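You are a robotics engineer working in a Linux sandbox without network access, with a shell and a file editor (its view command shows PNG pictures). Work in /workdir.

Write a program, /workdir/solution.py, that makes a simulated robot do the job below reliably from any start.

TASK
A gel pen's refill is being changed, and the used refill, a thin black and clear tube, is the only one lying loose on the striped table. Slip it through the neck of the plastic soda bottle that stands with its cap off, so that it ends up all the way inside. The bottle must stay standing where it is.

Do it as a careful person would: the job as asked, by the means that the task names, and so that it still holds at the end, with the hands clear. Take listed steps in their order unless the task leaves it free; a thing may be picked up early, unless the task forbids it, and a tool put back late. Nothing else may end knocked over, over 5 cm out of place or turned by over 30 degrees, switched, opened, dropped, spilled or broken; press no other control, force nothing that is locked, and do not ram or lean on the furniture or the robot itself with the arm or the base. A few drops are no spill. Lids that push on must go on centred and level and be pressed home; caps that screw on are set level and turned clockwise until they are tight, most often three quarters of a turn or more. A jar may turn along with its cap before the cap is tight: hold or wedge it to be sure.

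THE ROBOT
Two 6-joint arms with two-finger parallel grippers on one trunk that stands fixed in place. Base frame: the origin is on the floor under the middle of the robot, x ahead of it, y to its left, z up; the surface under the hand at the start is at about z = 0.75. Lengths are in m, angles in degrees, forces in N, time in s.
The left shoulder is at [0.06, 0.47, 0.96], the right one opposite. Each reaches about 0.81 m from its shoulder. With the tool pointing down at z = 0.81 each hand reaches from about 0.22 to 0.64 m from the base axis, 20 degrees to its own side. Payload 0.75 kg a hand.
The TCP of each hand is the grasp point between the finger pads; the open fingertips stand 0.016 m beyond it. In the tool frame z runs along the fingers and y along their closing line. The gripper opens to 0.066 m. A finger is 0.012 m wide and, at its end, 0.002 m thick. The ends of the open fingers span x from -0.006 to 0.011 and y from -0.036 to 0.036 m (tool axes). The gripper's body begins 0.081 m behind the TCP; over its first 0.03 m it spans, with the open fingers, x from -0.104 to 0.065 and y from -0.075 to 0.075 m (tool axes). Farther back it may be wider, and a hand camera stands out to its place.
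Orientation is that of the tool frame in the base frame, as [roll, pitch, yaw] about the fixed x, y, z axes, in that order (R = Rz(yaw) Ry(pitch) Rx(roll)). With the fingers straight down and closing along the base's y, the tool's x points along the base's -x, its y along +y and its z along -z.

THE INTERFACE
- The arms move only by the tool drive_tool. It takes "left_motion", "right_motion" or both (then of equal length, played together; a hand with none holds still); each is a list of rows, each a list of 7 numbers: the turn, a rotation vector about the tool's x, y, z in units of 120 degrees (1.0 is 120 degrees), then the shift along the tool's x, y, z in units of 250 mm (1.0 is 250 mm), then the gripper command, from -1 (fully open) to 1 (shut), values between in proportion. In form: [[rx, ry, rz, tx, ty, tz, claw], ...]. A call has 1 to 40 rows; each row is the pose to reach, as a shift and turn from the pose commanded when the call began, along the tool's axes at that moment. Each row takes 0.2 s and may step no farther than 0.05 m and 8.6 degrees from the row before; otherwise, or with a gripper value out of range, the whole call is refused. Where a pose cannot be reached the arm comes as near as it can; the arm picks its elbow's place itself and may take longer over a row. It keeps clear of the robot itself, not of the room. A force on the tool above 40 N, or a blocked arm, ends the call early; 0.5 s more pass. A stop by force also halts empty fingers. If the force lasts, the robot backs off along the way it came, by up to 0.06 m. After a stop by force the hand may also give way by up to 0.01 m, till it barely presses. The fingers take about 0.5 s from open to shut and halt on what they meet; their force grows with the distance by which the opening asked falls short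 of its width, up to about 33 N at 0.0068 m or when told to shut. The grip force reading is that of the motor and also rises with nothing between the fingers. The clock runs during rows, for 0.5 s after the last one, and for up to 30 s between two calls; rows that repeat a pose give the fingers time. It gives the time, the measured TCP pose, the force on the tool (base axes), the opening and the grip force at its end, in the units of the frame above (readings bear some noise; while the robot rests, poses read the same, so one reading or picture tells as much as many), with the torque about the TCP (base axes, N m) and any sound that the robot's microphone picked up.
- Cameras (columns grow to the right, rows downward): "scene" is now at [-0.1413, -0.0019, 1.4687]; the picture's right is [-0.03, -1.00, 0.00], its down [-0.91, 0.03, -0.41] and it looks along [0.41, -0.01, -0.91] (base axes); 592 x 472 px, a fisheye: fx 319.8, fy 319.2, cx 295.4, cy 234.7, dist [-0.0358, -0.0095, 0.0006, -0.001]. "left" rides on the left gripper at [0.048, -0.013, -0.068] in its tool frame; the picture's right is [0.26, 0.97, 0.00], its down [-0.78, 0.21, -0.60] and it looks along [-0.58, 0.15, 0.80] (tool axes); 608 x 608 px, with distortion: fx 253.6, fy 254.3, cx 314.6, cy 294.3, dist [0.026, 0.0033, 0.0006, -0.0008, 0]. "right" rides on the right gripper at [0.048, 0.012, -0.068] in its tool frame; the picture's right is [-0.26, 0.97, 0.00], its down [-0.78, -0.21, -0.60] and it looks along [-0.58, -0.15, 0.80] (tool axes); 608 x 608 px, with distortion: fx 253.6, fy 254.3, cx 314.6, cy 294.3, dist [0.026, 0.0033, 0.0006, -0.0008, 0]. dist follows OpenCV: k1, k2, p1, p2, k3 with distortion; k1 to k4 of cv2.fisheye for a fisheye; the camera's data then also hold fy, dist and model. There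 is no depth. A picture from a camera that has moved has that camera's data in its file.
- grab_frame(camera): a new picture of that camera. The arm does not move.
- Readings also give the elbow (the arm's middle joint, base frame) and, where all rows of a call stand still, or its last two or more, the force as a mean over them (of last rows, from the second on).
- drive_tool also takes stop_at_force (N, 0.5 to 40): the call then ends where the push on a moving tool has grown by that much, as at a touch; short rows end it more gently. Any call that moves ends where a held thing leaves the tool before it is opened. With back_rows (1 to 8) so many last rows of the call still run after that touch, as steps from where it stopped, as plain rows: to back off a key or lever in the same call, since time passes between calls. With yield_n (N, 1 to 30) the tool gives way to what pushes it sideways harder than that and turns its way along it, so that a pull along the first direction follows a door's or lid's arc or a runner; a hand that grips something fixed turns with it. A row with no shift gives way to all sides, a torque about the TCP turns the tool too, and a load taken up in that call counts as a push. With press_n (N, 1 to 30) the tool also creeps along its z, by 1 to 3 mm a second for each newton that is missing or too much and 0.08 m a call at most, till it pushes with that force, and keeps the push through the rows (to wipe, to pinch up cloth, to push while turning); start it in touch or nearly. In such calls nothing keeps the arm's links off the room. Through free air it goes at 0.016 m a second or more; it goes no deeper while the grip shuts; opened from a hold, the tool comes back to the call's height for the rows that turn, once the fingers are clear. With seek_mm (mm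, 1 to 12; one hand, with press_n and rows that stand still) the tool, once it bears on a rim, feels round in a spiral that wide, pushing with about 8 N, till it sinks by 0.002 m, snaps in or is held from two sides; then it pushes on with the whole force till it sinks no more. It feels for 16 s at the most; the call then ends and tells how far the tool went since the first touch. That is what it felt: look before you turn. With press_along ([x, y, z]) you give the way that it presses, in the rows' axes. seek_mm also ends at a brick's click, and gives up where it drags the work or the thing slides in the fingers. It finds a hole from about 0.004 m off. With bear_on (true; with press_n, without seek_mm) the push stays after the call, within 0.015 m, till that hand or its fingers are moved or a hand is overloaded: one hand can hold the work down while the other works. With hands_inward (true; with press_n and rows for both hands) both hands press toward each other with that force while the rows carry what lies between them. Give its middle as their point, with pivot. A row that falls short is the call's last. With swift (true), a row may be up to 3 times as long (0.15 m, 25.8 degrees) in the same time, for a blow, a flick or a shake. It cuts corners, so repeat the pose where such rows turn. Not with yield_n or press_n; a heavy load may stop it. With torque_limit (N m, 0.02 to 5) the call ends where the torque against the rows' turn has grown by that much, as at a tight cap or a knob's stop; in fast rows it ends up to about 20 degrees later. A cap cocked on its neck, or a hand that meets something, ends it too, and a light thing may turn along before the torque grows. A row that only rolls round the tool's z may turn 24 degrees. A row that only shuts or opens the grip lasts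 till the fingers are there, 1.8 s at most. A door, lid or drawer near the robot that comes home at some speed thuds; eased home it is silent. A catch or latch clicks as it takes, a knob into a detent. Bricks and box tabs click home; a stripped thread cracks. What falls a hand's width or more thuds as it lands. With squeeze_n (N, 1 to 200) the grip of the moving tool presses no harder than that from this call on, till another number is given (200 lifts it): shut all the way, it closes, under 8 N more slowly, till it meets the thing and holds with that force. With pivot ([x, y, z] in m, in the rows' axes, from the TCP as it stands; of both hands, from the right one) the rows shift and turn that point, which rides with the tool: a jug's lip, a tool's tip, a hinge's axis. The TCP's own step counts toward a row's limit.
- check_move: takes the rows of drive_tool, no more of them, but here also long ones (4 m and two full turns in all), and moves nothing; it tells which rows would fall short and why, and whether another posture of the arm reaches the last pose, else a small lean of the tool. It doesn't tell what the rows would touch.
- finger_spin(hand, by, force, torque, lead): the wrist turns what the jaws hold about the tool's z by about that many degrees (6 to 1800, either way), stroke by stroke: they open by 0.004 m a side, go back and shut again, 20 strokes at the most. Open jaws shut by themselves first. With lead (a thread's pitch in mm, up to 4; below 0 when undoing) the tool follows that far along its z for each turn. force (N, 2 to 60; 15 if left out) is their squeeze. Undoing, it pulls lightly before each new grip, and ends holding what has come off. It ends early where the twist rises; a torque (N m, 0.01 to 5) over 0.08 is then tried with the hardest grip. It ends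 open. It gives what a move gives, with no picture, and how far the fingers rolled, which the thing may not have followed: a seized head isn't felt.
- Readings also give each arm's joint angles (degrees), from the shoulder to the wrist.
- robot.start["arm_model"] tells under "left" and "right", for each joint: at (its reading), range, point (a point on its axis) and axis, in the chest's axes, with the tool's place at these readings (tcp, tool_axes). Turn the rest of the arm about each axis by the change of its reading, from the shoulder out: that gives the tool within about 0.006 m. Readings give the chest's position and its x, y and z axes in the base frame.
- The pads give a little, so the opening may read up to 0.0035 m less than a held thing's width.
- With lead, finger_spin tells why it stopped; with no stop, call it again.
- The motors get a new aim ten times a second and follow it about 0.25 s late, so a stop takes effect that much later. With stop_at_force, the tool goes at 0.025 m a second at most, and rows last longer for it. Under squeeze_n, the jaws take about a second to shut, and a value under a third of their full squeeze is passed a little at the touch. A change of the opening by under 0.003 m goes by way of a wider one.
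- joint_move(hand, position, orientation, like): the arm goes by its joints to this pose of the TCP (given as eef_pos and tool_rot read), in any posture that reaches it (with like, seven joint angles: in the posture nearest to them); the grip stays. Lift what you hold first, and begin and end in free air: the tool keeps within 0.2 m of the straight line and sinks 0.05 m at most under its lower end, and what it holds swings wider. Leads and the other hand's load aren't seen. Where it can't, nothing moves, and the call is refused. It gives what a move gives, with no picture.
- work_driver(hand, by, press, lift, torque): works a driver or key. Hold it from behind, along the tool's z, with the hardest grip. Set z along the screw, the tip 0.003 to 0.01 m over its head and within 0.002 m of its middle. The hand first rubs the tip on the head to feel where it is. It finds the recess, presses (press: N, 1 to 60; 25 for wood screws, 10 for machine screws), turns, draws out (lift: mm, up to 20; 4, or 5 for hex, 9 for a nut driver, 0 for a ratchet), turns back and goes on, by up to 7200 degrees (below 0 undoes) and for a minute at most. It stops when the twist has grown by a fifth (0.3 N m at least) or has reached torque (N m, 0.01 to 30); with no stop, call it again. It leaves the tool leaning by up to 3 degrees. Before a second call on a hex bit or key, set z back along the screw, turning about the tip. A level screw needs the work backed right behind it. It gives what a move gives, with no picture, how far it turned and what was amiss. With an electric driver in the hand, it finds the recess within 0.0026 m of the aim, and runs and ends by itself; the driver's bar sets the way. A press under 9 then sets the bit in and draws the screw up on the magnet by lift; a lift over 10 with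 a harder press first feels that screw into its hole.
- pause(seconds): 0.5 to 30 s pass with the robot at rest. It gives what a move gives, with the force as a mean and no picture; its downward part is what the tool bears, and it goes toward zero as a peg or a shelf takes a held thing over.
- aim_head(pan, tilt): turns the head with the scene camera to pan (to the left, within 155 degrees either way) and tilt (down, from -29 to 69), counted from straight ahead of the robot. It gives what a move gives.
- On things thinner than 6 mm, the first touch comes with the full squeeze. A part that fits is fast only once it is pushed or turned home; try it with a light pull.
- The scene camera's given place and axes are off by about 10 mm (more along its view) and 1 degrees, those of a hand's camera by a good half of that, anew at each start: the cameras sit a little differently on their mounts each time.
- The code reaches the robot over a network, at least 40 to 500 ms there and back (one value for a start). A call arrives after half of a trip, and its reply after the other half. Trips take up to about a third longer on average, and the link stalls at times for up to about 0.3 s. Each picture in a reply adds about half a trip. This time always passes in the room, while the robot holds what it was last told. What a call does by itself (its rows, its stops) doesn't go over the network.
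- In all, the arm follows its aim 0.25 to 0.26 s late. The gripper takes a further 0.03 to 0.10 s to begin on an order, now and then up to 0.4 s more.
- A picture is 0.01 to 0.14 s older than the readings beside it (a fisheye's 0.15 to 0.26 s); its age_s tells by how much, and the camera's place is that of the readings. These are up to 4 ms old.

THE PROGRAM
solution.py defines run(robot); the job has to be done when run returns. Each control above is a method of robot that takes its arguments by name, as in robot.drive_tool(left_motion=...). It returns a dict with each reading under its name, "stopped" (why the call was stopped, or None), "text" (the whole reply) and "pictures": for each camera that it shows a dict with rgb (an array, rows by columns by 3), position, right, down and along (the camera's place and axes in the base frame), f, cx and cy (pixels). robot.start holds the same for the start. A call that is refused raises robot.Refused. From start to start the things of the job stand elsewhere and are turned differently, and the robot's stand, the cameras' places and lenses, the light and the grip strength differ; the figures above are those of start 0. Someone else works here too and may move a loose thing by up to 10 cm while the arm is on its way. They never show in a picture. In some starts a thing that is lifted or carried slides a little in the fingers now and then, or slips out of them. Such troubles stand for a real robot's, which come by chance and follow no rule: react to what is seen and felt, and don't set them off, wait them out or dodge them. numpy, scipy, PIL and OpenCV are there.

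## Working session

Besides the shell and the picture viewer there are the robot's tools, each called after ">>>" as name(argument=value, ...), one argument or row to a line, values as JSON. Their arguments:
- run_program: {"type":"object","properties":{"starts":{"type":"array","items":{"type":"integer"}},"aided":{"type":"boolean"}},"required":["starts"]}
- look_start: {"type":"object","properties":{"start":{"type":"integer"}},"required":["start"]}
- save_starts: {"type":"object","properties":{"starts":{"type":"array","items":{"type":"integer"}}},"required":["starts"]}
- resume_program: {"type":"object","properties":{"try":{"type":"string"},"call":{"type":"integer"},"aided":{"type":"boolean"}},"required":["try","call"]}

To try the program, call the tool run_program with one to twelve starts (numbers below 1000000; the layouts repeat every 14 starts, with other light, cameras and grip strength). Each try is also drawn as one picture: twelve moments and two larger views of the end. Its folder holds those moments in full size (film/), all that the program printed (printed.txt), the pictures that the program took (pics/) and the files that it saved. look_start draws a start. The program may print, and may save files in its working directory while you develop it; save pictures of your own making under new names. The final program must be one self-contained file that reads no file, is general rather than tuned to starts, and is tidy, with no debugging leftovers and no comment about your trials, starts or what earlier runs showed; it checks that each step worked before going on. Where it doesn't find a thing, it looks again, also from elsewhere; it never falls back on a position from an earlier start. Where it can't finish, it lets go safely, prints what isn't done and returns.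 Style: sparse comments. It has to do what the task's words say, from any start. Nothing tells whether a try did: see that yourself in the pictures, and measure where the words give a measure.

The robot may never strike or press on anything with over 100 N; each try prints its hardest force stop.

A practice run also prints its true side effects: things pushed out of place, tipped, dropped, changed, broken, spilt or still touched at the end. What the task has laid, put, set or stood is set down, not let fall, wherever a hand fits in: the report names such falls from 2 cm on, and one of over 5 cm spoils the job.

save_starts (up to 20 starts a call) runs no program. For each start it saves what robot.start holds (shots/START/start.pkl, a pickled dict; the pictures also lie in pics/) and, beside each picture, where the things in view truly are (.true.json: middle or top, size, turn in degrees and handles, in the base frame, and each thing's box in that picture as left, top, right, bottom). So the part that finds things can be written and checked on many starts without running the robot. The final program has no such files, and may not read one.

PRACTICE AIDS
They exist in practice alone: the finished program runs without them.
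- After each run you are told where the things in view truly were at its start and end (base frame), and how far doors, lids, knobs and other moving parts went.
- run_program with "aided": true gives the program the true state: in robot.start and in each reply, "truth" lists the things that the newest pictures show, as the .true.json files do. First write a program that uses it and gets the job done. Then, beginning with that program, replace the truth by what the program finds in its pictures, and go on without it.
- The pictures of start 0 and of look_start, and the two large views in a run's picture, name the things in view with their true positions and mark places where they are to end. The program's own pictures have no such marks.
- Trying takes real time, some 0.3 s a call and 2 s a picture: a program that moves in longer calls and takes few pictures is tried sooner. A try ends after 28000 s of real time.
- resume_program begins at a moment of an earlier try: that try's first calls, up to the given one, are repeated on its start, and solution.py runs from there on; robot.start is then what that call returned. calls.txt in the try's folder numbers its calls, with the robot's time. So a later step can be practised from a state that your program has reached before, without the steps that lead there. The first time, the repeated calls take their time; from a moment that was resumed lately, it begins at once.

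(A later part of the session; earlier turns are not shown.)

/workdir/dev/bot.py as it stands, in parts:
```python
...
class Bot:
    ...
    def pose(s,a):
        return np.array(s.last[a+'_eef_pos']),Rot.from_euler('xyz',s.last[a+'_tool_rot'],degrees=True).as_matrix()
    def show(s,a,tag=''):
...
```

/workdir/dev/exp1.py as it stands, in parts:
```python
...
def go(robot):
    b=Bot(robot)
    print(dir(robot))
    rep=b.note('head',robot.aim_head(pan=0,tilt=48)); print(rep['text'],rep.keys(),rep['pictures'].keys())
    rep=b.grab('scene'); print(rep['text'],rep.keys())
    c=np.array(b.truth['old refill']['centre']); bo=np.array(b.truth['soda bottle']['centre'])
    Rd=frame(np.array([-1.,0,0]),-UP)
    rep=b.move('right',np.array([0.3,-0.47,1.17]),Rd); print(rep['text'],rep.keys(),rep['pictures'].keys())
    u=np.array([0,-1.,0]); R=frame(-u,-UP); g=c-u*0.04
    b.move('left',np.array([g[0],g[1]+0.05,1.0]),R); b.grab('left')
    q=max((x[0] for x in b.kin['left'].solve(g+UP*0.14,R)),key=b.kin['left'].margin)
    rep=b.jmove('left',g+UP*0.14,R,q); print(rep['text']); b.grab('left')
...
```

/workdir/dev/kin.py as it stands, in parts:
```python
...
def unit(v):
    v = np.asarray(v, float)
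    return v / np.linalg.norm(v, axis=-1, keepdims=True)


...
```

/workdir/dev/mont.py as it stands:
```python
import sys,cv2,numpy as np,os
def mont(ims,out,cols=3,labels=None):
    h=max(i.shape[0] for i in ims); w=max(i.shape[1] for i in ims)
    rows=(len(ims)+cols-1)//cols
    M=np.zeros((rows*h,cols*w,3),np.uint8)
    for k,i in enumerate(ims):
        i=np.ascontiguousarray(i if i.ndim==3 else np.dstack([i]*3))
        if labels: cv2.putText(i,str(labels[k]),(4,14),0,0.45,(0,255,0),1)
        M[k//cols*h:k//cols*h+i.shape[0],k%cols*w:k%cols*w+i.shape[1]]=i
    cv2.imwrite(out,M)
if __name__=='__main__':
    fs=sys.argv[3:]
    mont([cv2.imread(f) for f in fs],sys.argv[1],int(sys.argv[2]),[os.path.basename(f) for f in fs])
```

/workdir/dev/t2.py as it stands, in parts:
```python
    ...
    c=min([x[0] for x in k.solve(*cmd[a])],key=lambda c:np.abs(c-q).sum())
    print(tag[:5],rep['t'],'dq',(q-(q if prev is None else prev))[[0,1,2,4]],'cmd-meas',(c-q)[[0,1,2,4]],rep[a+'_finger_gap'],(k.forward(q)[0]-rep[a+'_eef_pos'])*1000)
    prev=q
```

View /workdir/view/a.png

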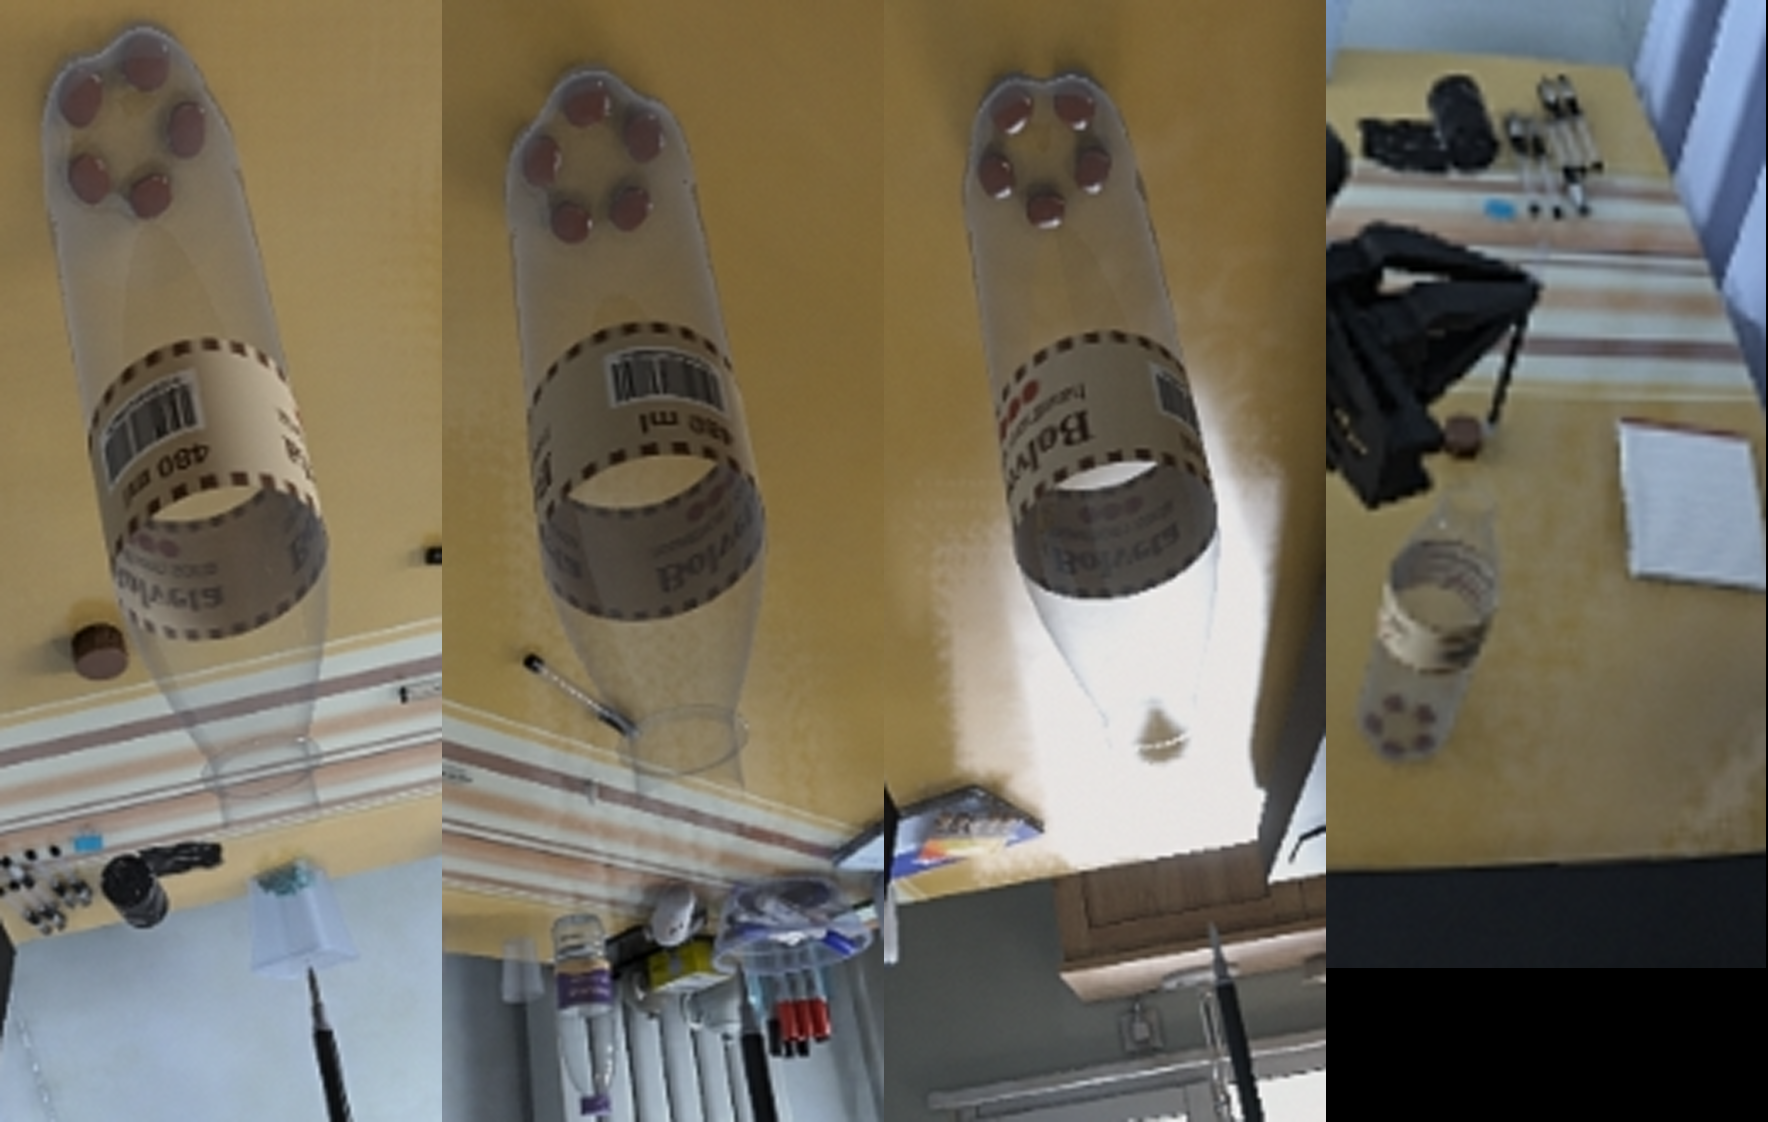

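```bash
cd /workdir/dev; cat > cam.py <<'EOF'
import cv2
from kin import *
class View:
    def __init__(self, picture):
        self.rgb = np.asarray(picture["rgb"], np.float32)
        self.grey = self.rgb.mean(2)
        self.place = np.array(picture["position"], float)
        self.axes = Rot.from_matrix(np.column_stack([picture[k] for k in ("right", "down", "along")])).as_matrix()
        self.f = np.array([picture["f"], picture.get("fy", picture["f"])])
        self.c = np.array([picture["cx"], picture["cy"]])
        self.dist = np.array(picture.get("dist", np.zeros(5)), float)
        self.fisheye = picture.get("model") == "fisheye"

    def pixels(self, points):
        x, y, z = np.moveaxis((np.asarray(points) - self.place) @ self.axes, -1, 0)
        k = self.dist
        if self.fisheye:
            r = np.hypot(x, y) + 1e-12
            t = np.arctan2(r, z)
            s = t * (1 + t**2 * (k[0] + t**2 * (k[1] + t**2 * (k[2] + t**2 * k[3])))) / r
            u, v = x * s, y * s
        else:
            x, y = x / np.maximum(z, 1e-3), y / np.maximum(z, 1e-3)
            r2 = x * x + y * y
            s = 1 + r2 * (k[0] + r2 * (k[1] + r2 * k[4]))
            u = x * s + 2 * k[2] * x * y + k[3] * (r2 + 2 * x * x)
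            v = y * s + 2 * k[3] * x * y + k[2] * (r2 + 2 * y * y)
        return np.stack([u, v], -1) * self.f + self.c

    def rays(self, pixels):
        K = np.array([[self.f[0], 0, self.c[0]], [0, self.f[1], self.c[1]], [0, 0, 1]])
        undo = cv2.fisheye.undistortPoints if self.fisheye else cv2.undistortPoints
        flat = undo(np.asarray(pixels, float).reshape(-1, 1, 2), K, self.dist).reshape(-1, 2)
        return unit(np.column_stack([flat, np.ones(len(flat))]) @ self.axes.T)

def sample(img, px):
    from scipy.ndimage import map_coordinates
    if img.ndim==3: return np.stack([sample(img[...,i],px) for i in range(3)],-1)
    return map_coordinates(img,[px[...,1],px[...,0]],order=1,mode='nearest')
EOF
cat > t3.py <<'EOF'
from cam import *
from mont import mont
import pickle
L=pickle.load(open('../runs/004_start2/log.pkl','rb'))
V=[View(r['pictures']['right']) for t,r,c in L if t.startswith('grab right view')]
ims=[]
for i,(x,y) in zip((0,2,5),((250,0),(270,40),(230,60))):
    s=6; w,h=(110,260)
    im=cv2.resize((np.clip(V[i].rgb*1.3,0,255))[y:y+h,x:x+w+10,::-1].astype(np.uint8),None,fx=s,fy=s,interpolation=cv2.INTER_CUBIC)
    for gx in range(0,w+10,20): cv2.putText(im,str(x+gx),(gx*s,12),0,0.4,(0,255,0)); cv2.line(im,(gx*s+3,14),(gx*s+3,22),(0,255,0))
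    for gy in range(0,h,20):
        cv2.putText(im,str(y+gy),(0,gy*s),0,0.4,(0,255,0))
        for gx in range(0,w+10,20): cv2.circle(im,(gx*s+3,gy*s+3),1,(0,255,0))
    ims.append(im)
mont(ims,'../view/a.png',3)
EOF
python3 t3.py
```

```text
(no output)
```

View /workdir/view/a.png

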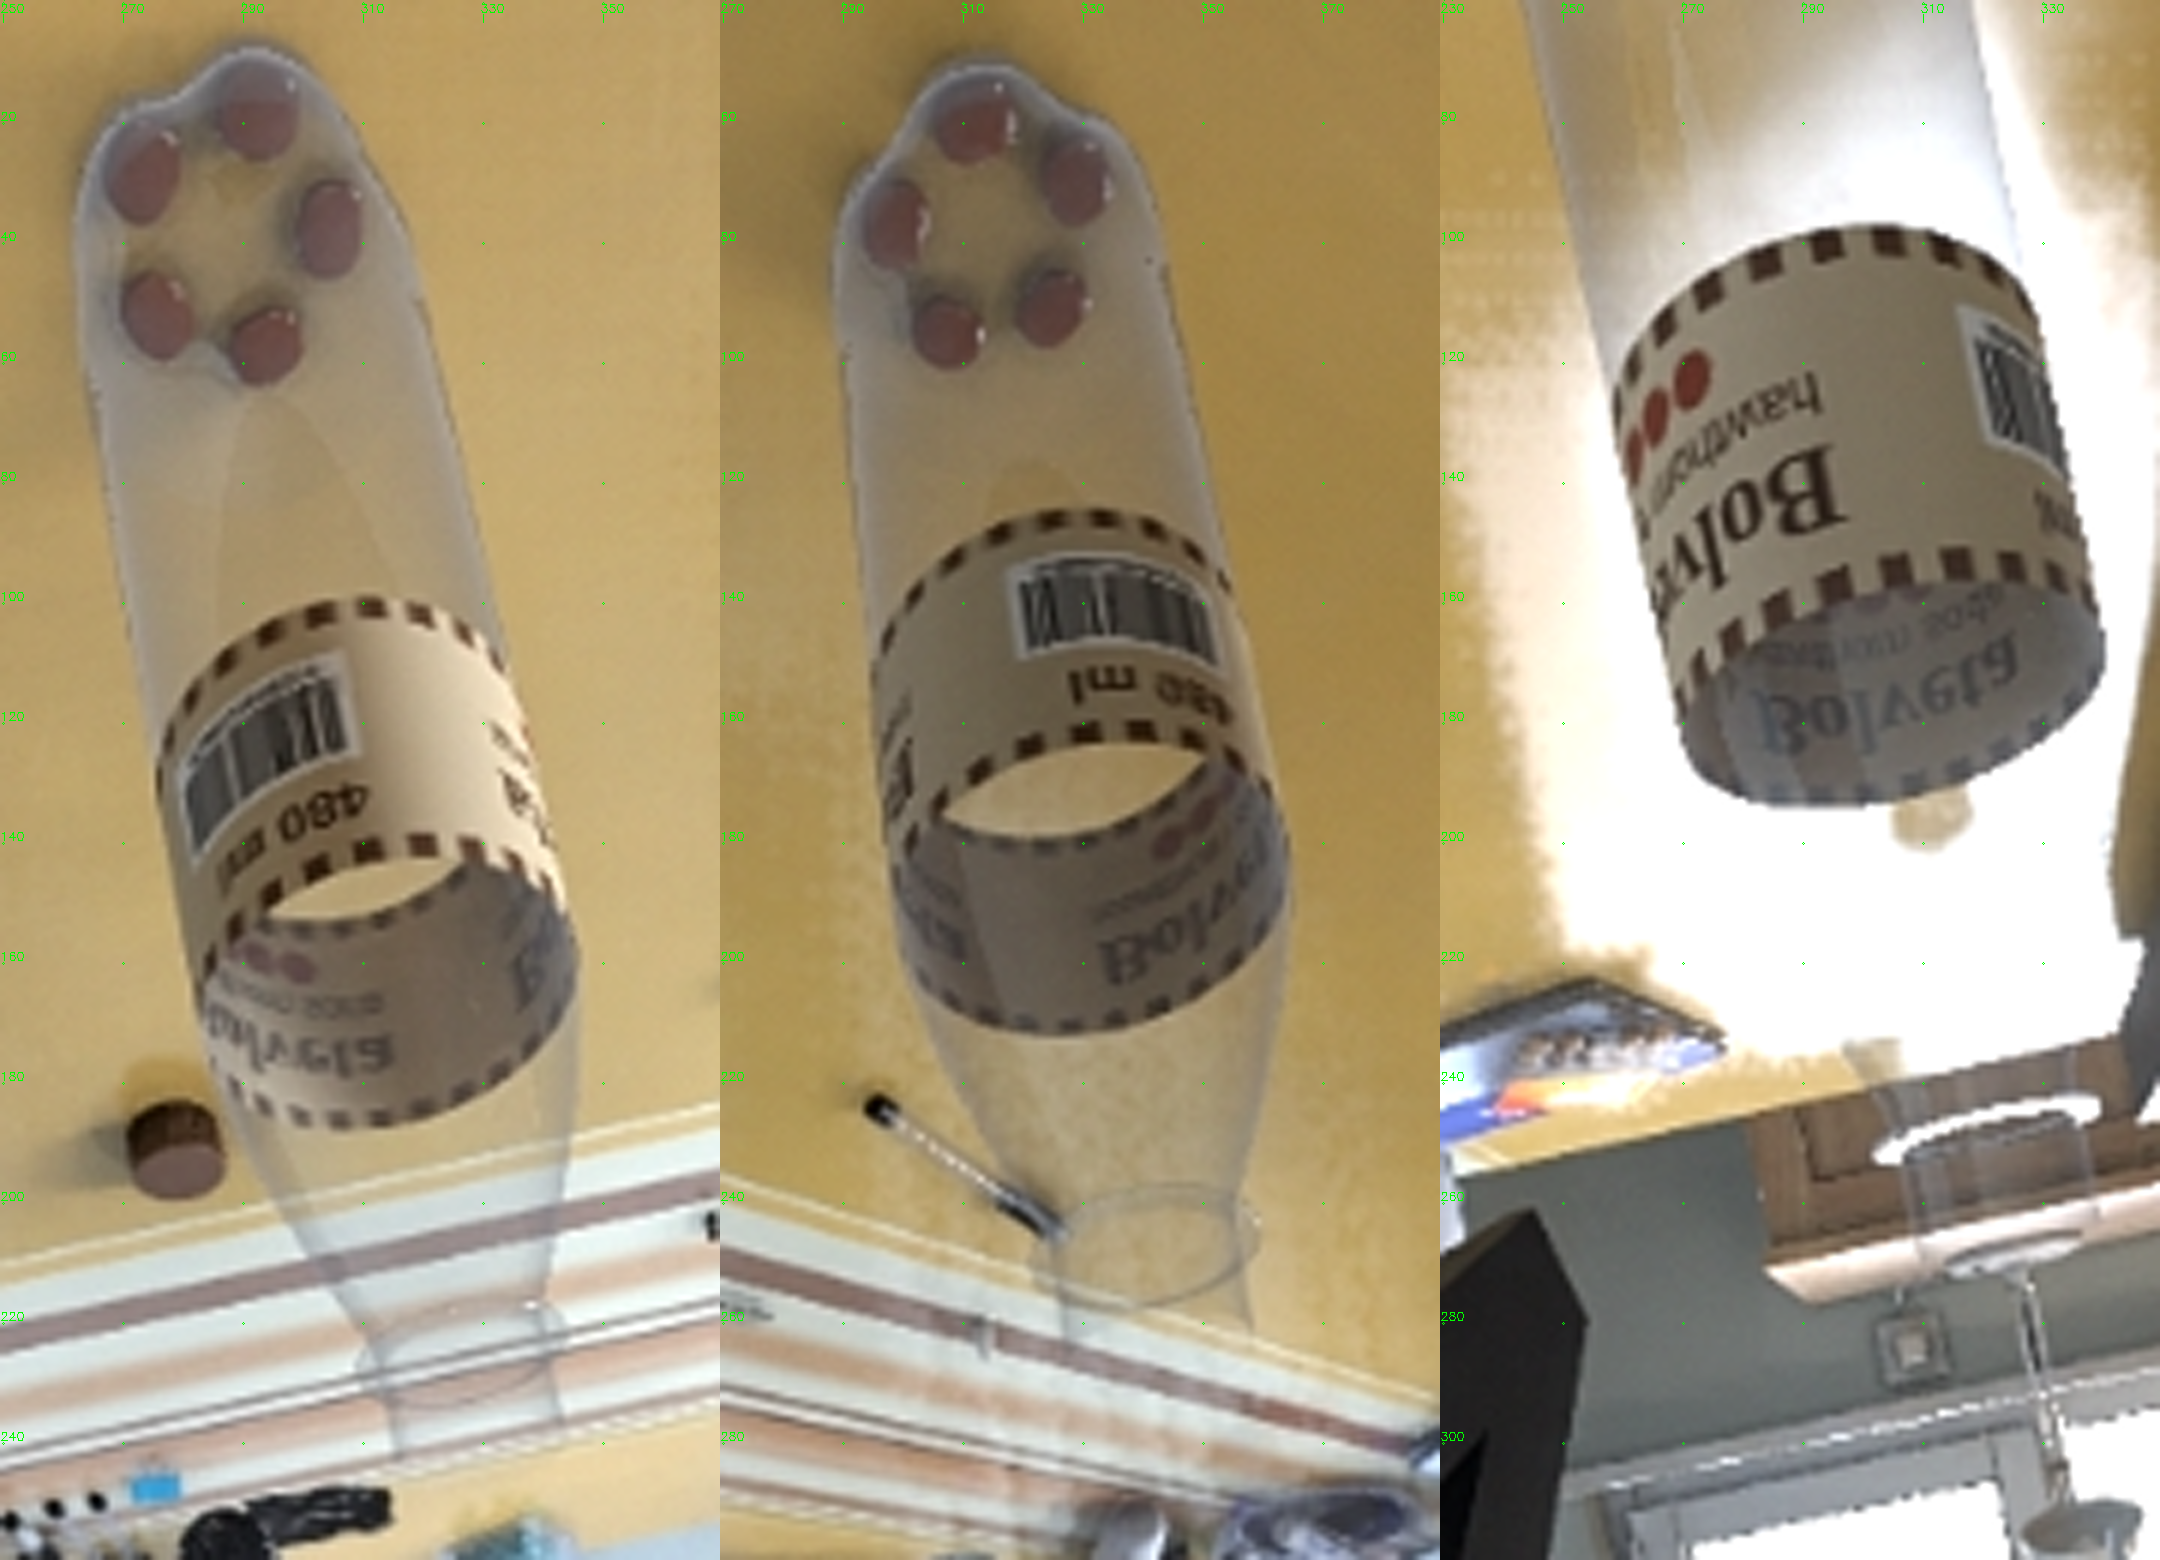

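```bash
cd /workdir/dev; cat > t4.py <<'EOF'
from cam import *
import pickle
from scipy.optimize import least_squares
np.set_printoptions(precision=4,suppress=True,linewidth=200)
L=pickle.load(open('../runs/004_start2/log.pkl','rb'))
V=[View(r['pictures']['right']) for t,r,c in L if t.startswith('grab right view')]
D=[(V[0],(250,0),0,dict(feet=[(257,120),(330,228),(267,346),(157,314),(143,177)],
lf=[(168,742),(192,697),(226,660),(271,631),(320,614),(370,607),(418,616),(461,634),(495,662)],
uf=[(207,972),(235,928),(272,894),(319,868),(370,852),(423,845),(471,849),(514,865),(546,888)],
ub=[(232,1088),(263,1105),(302,1117),(343,1121),(386,1118),(429,1107),(469,1089),(506,1064),(537,1034)][::-1],
lb=[(307,930),(347,929),(386,920),(425,902),(461,878)][::-1]),(465,1352)),
(V[2],(270,40),720,dict(feet=[(973,128),(1075,183),(1050,308),(946,333),(897,222)],
lf=[(888,628),(916,589),(953,557),(1000,533),(1053,519),(1104,518),(1154,528),(1196,552),(1223,585)],
uf=[(912,843),(939,803),(978,770),(1029,746),(1084,733),(1141,732),(1192,742),(1236,764),(1268,796)],
ub=[(952,1000),(988,1016),(1030,1025),(1074,1026),(1119,1020),(1162,1007),(1202,988),(1237,963)][::-1],
lb=[(1003,843),(1046,845),(1088,841),(1129,829),(1168,809)][::-1]),(1146,1246))]
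B=np.array([0.311,-0.163,0.75])
def res(x,show=False):
    N,h1,h2,rf,hf,r2=x[:6]; out=[]
    for i,(v,o,X0,d,fl) in enumerate(D):
        p=x[6+i*10:16+i*10]; R=Rot.from_rotvec([p[3],p[4],0]).as_matrix()
        tp=lambda a:(np.array(a)-[X0+2.5,2.5])/6+o
        for j,(k,r,h,n) in enumerate([('feet',rf,0.003,5),('lf',0.0301,h1,N),('uf',r2,h2,N),('ub',r2,h2,N),('lb',0.0301,h1,N)]):
            a=p[5+j]-np.arange(len(d[k]))*2*np.pi/n
            P=np.c_[r*np.cos(a),r*np.sin(a),a*0+h]@R.T+B+p[:3]
            e=v.pixels(P)-tp(d[k]); out+=list(e.ravel())
            if show: print(k,np.abs(e).mean(),(p[5+j]*n/2/np.pi)%1)
        e=v.pixels(R@[0,0,hf]+B+p[:3])-tp(fl); out+=list(e*0.3)
        if show: print('flange',e,p[:3],np.degrees(p[3:5]),'cam in bottle',R.T@(v.place-B-p[:3]),v.place-B)
    return np.array(out)
x0=[24,0.1,0.145,0.019,0.21,0.0301]
for v,*_ in D:
    az=np.arctan2(*(v.place-B)[1::-1]); x0+=[0,0,0,0,0,az,az+1,az+1,az+1+np.pi,az+.5+np.pi]
s=least_squares(res,x0,x_scale='jac'); print(s.x[:6],s.cost); res(s.x,True)
EOF
python3 t4.py
```

```text
[24.6527  0.1137  0.1529  0.017   0.2139  0.0299] 9.17163226084951
feet 0.38555027289557203 0.14925470693441545
lf 0.23525042784887043 0.6391039759648951
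uf 0.2383242234298548 0.635675195933386
ub 0.3474486894840665 0.6193922966020144
lb 0.2670380241724132 0.566676593576545
flange [-0.9582 -0.1714] [-0.0056  0.001  -0.016 ] [0.3201 2.2886] cam in bottle [-0.2151 -0.0098  0.3188] [-0.2078 -0.0106  0.3111]
feet 0.24421622989036393 0.13744974693648992
lf 0.29259050532939784 0.5427676536354618
uf 0.21989755865833002 0.5642897432668361
ub 0.23737391500034555 0.5051180468019396
lb 0.2870298232102044 0.4435599999524946
flange [-0.6975  0.4607] [-0.0039  0.0203 -0.0029] [2.4616 0.9785] cam in bottle [-0.1259 -0.1389  0.3204] [-0.1244 -0.1323  0.3134]
```

```bash
cd /workdir/dev; cat >> t4.py <<'EOF'
from mont import mont
ims=[]
for i,(v,*_) in enumerate(D):
    p=s.x[6+i*10:16+i*10]; R=Rot.from_rotvec([p[3],p[4],0]).as_matrix()
    a,h=np.meshgrid(np.radians(np.arange(0,360,0.2)),np.arange(0.16,0.106,-0.00012))
    P=np.stack([0.03*np.cos(a),0.03*np.sin(a),h],-1)@R.T+B+p[:3]
    ims.append(np.clip(sample(v.rgb,v.pixels(P))*1.5,0,255).astype(np.uint8)[...,::-1])
mont(ims,'../view/a.png',1)
EOF
python3 t4.py >/dev/null
```

```text
(no output)
```

View /workdir/view/a.png

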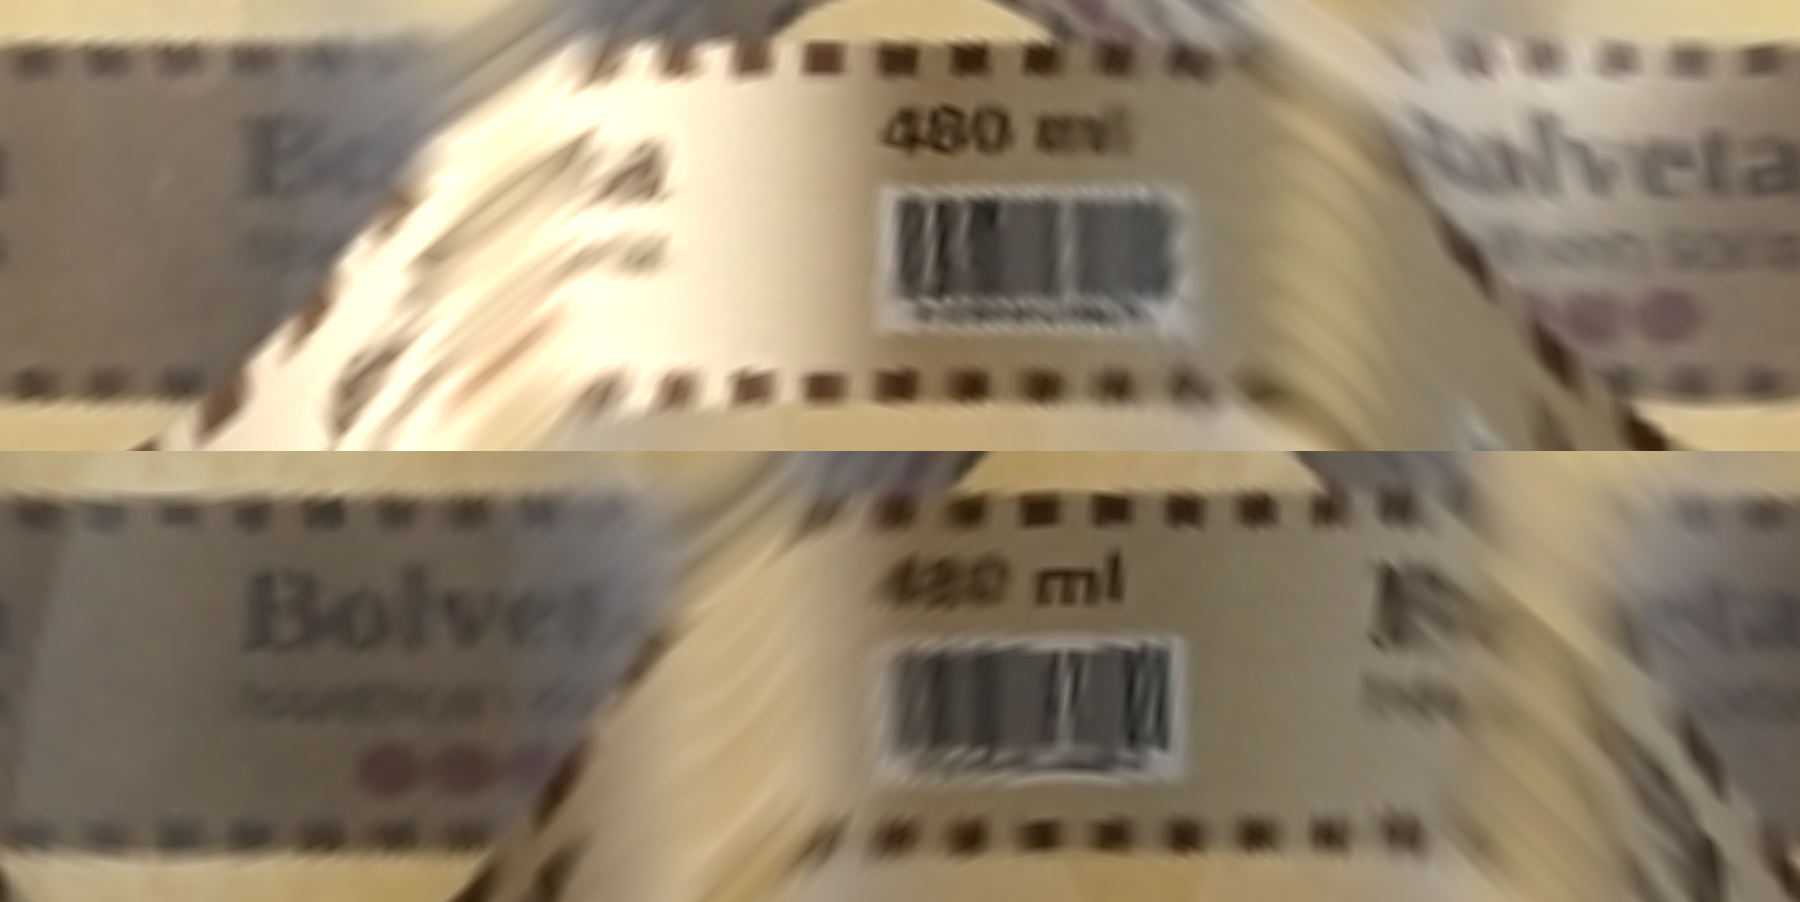

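```bash
cd /workdir/dev; cat > t5.py <<'EOF'
from cam import *
from mont import mont
import pickle
np.set_printoptions(precision=4,suppress=True,linewidth=200)
ims=[]
def toolplane(rep,pic,a,z=0.016):
    v=View(pic); p=np.array(rep[a+'_eef_pos']); R=Rot.from_euler('xyz',rep[a+'_tool_rot'],degrees=True).as_matrix()
    y,x=np.meshgrid(np.arange(-0.06,0.06,0.0003),np.arange(0.03,-0.045,-0.0003))
    im=np.clip(sample(v.rgb,v.pixels(np.stack([x,y,x*0+z],-1)@R.T+p))*1.4,0,255).astype(np.uint8)[...,::-1].copy()
    g=rep[a+'_finger_gap']/2
    for s in (-1,1): cv2.drawMarker(im,(int(200+s*g/0.0003),100),(0,0,255),0,8)
    return im
for s in range(6):
    d=pickle.load(open(f'../shots/{s}/start.pkl','rb'))
    for a in ('left','right'): ims.append(toolplane(d,d['pictures'][a],a))
for r in ('004_start2','004_start5'):
  L=pickle.load(open(f'../runs/{r}/log.pkl','rb'))
  for i,(t,r,c) in enumerate(L):
    if t in ('grab left h16','grab left h8','grab left touch','grab left lift'): ims.append(toolplane(L[i-1][1],r['pictures']['left'],'left'))
mont(ims,'../view/a.png',4)
v=View([r for t,r,c in L if t=='grab scene survey'][0]['pictures']['scene'])
y,x=np.meshgrid(np.arange(0.7,-0.7,-0.001),np.arange(1.2,0.1,-0.001))
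im=sample(v.rgb,v.pixels(np.stack([x,y,x*0+0.7525],-1))).astype(np.uint8)[...,::-1].copy()
for i in range(0,1100,100): cv2.putText(im,'%.1f'%(1.2-i/1000),(0,i+4),0,0.4,(0,255,0))
cv2.imwrite('../view/b.png',im)
EOF
python3 t5.py
```

```text
(no output)
```

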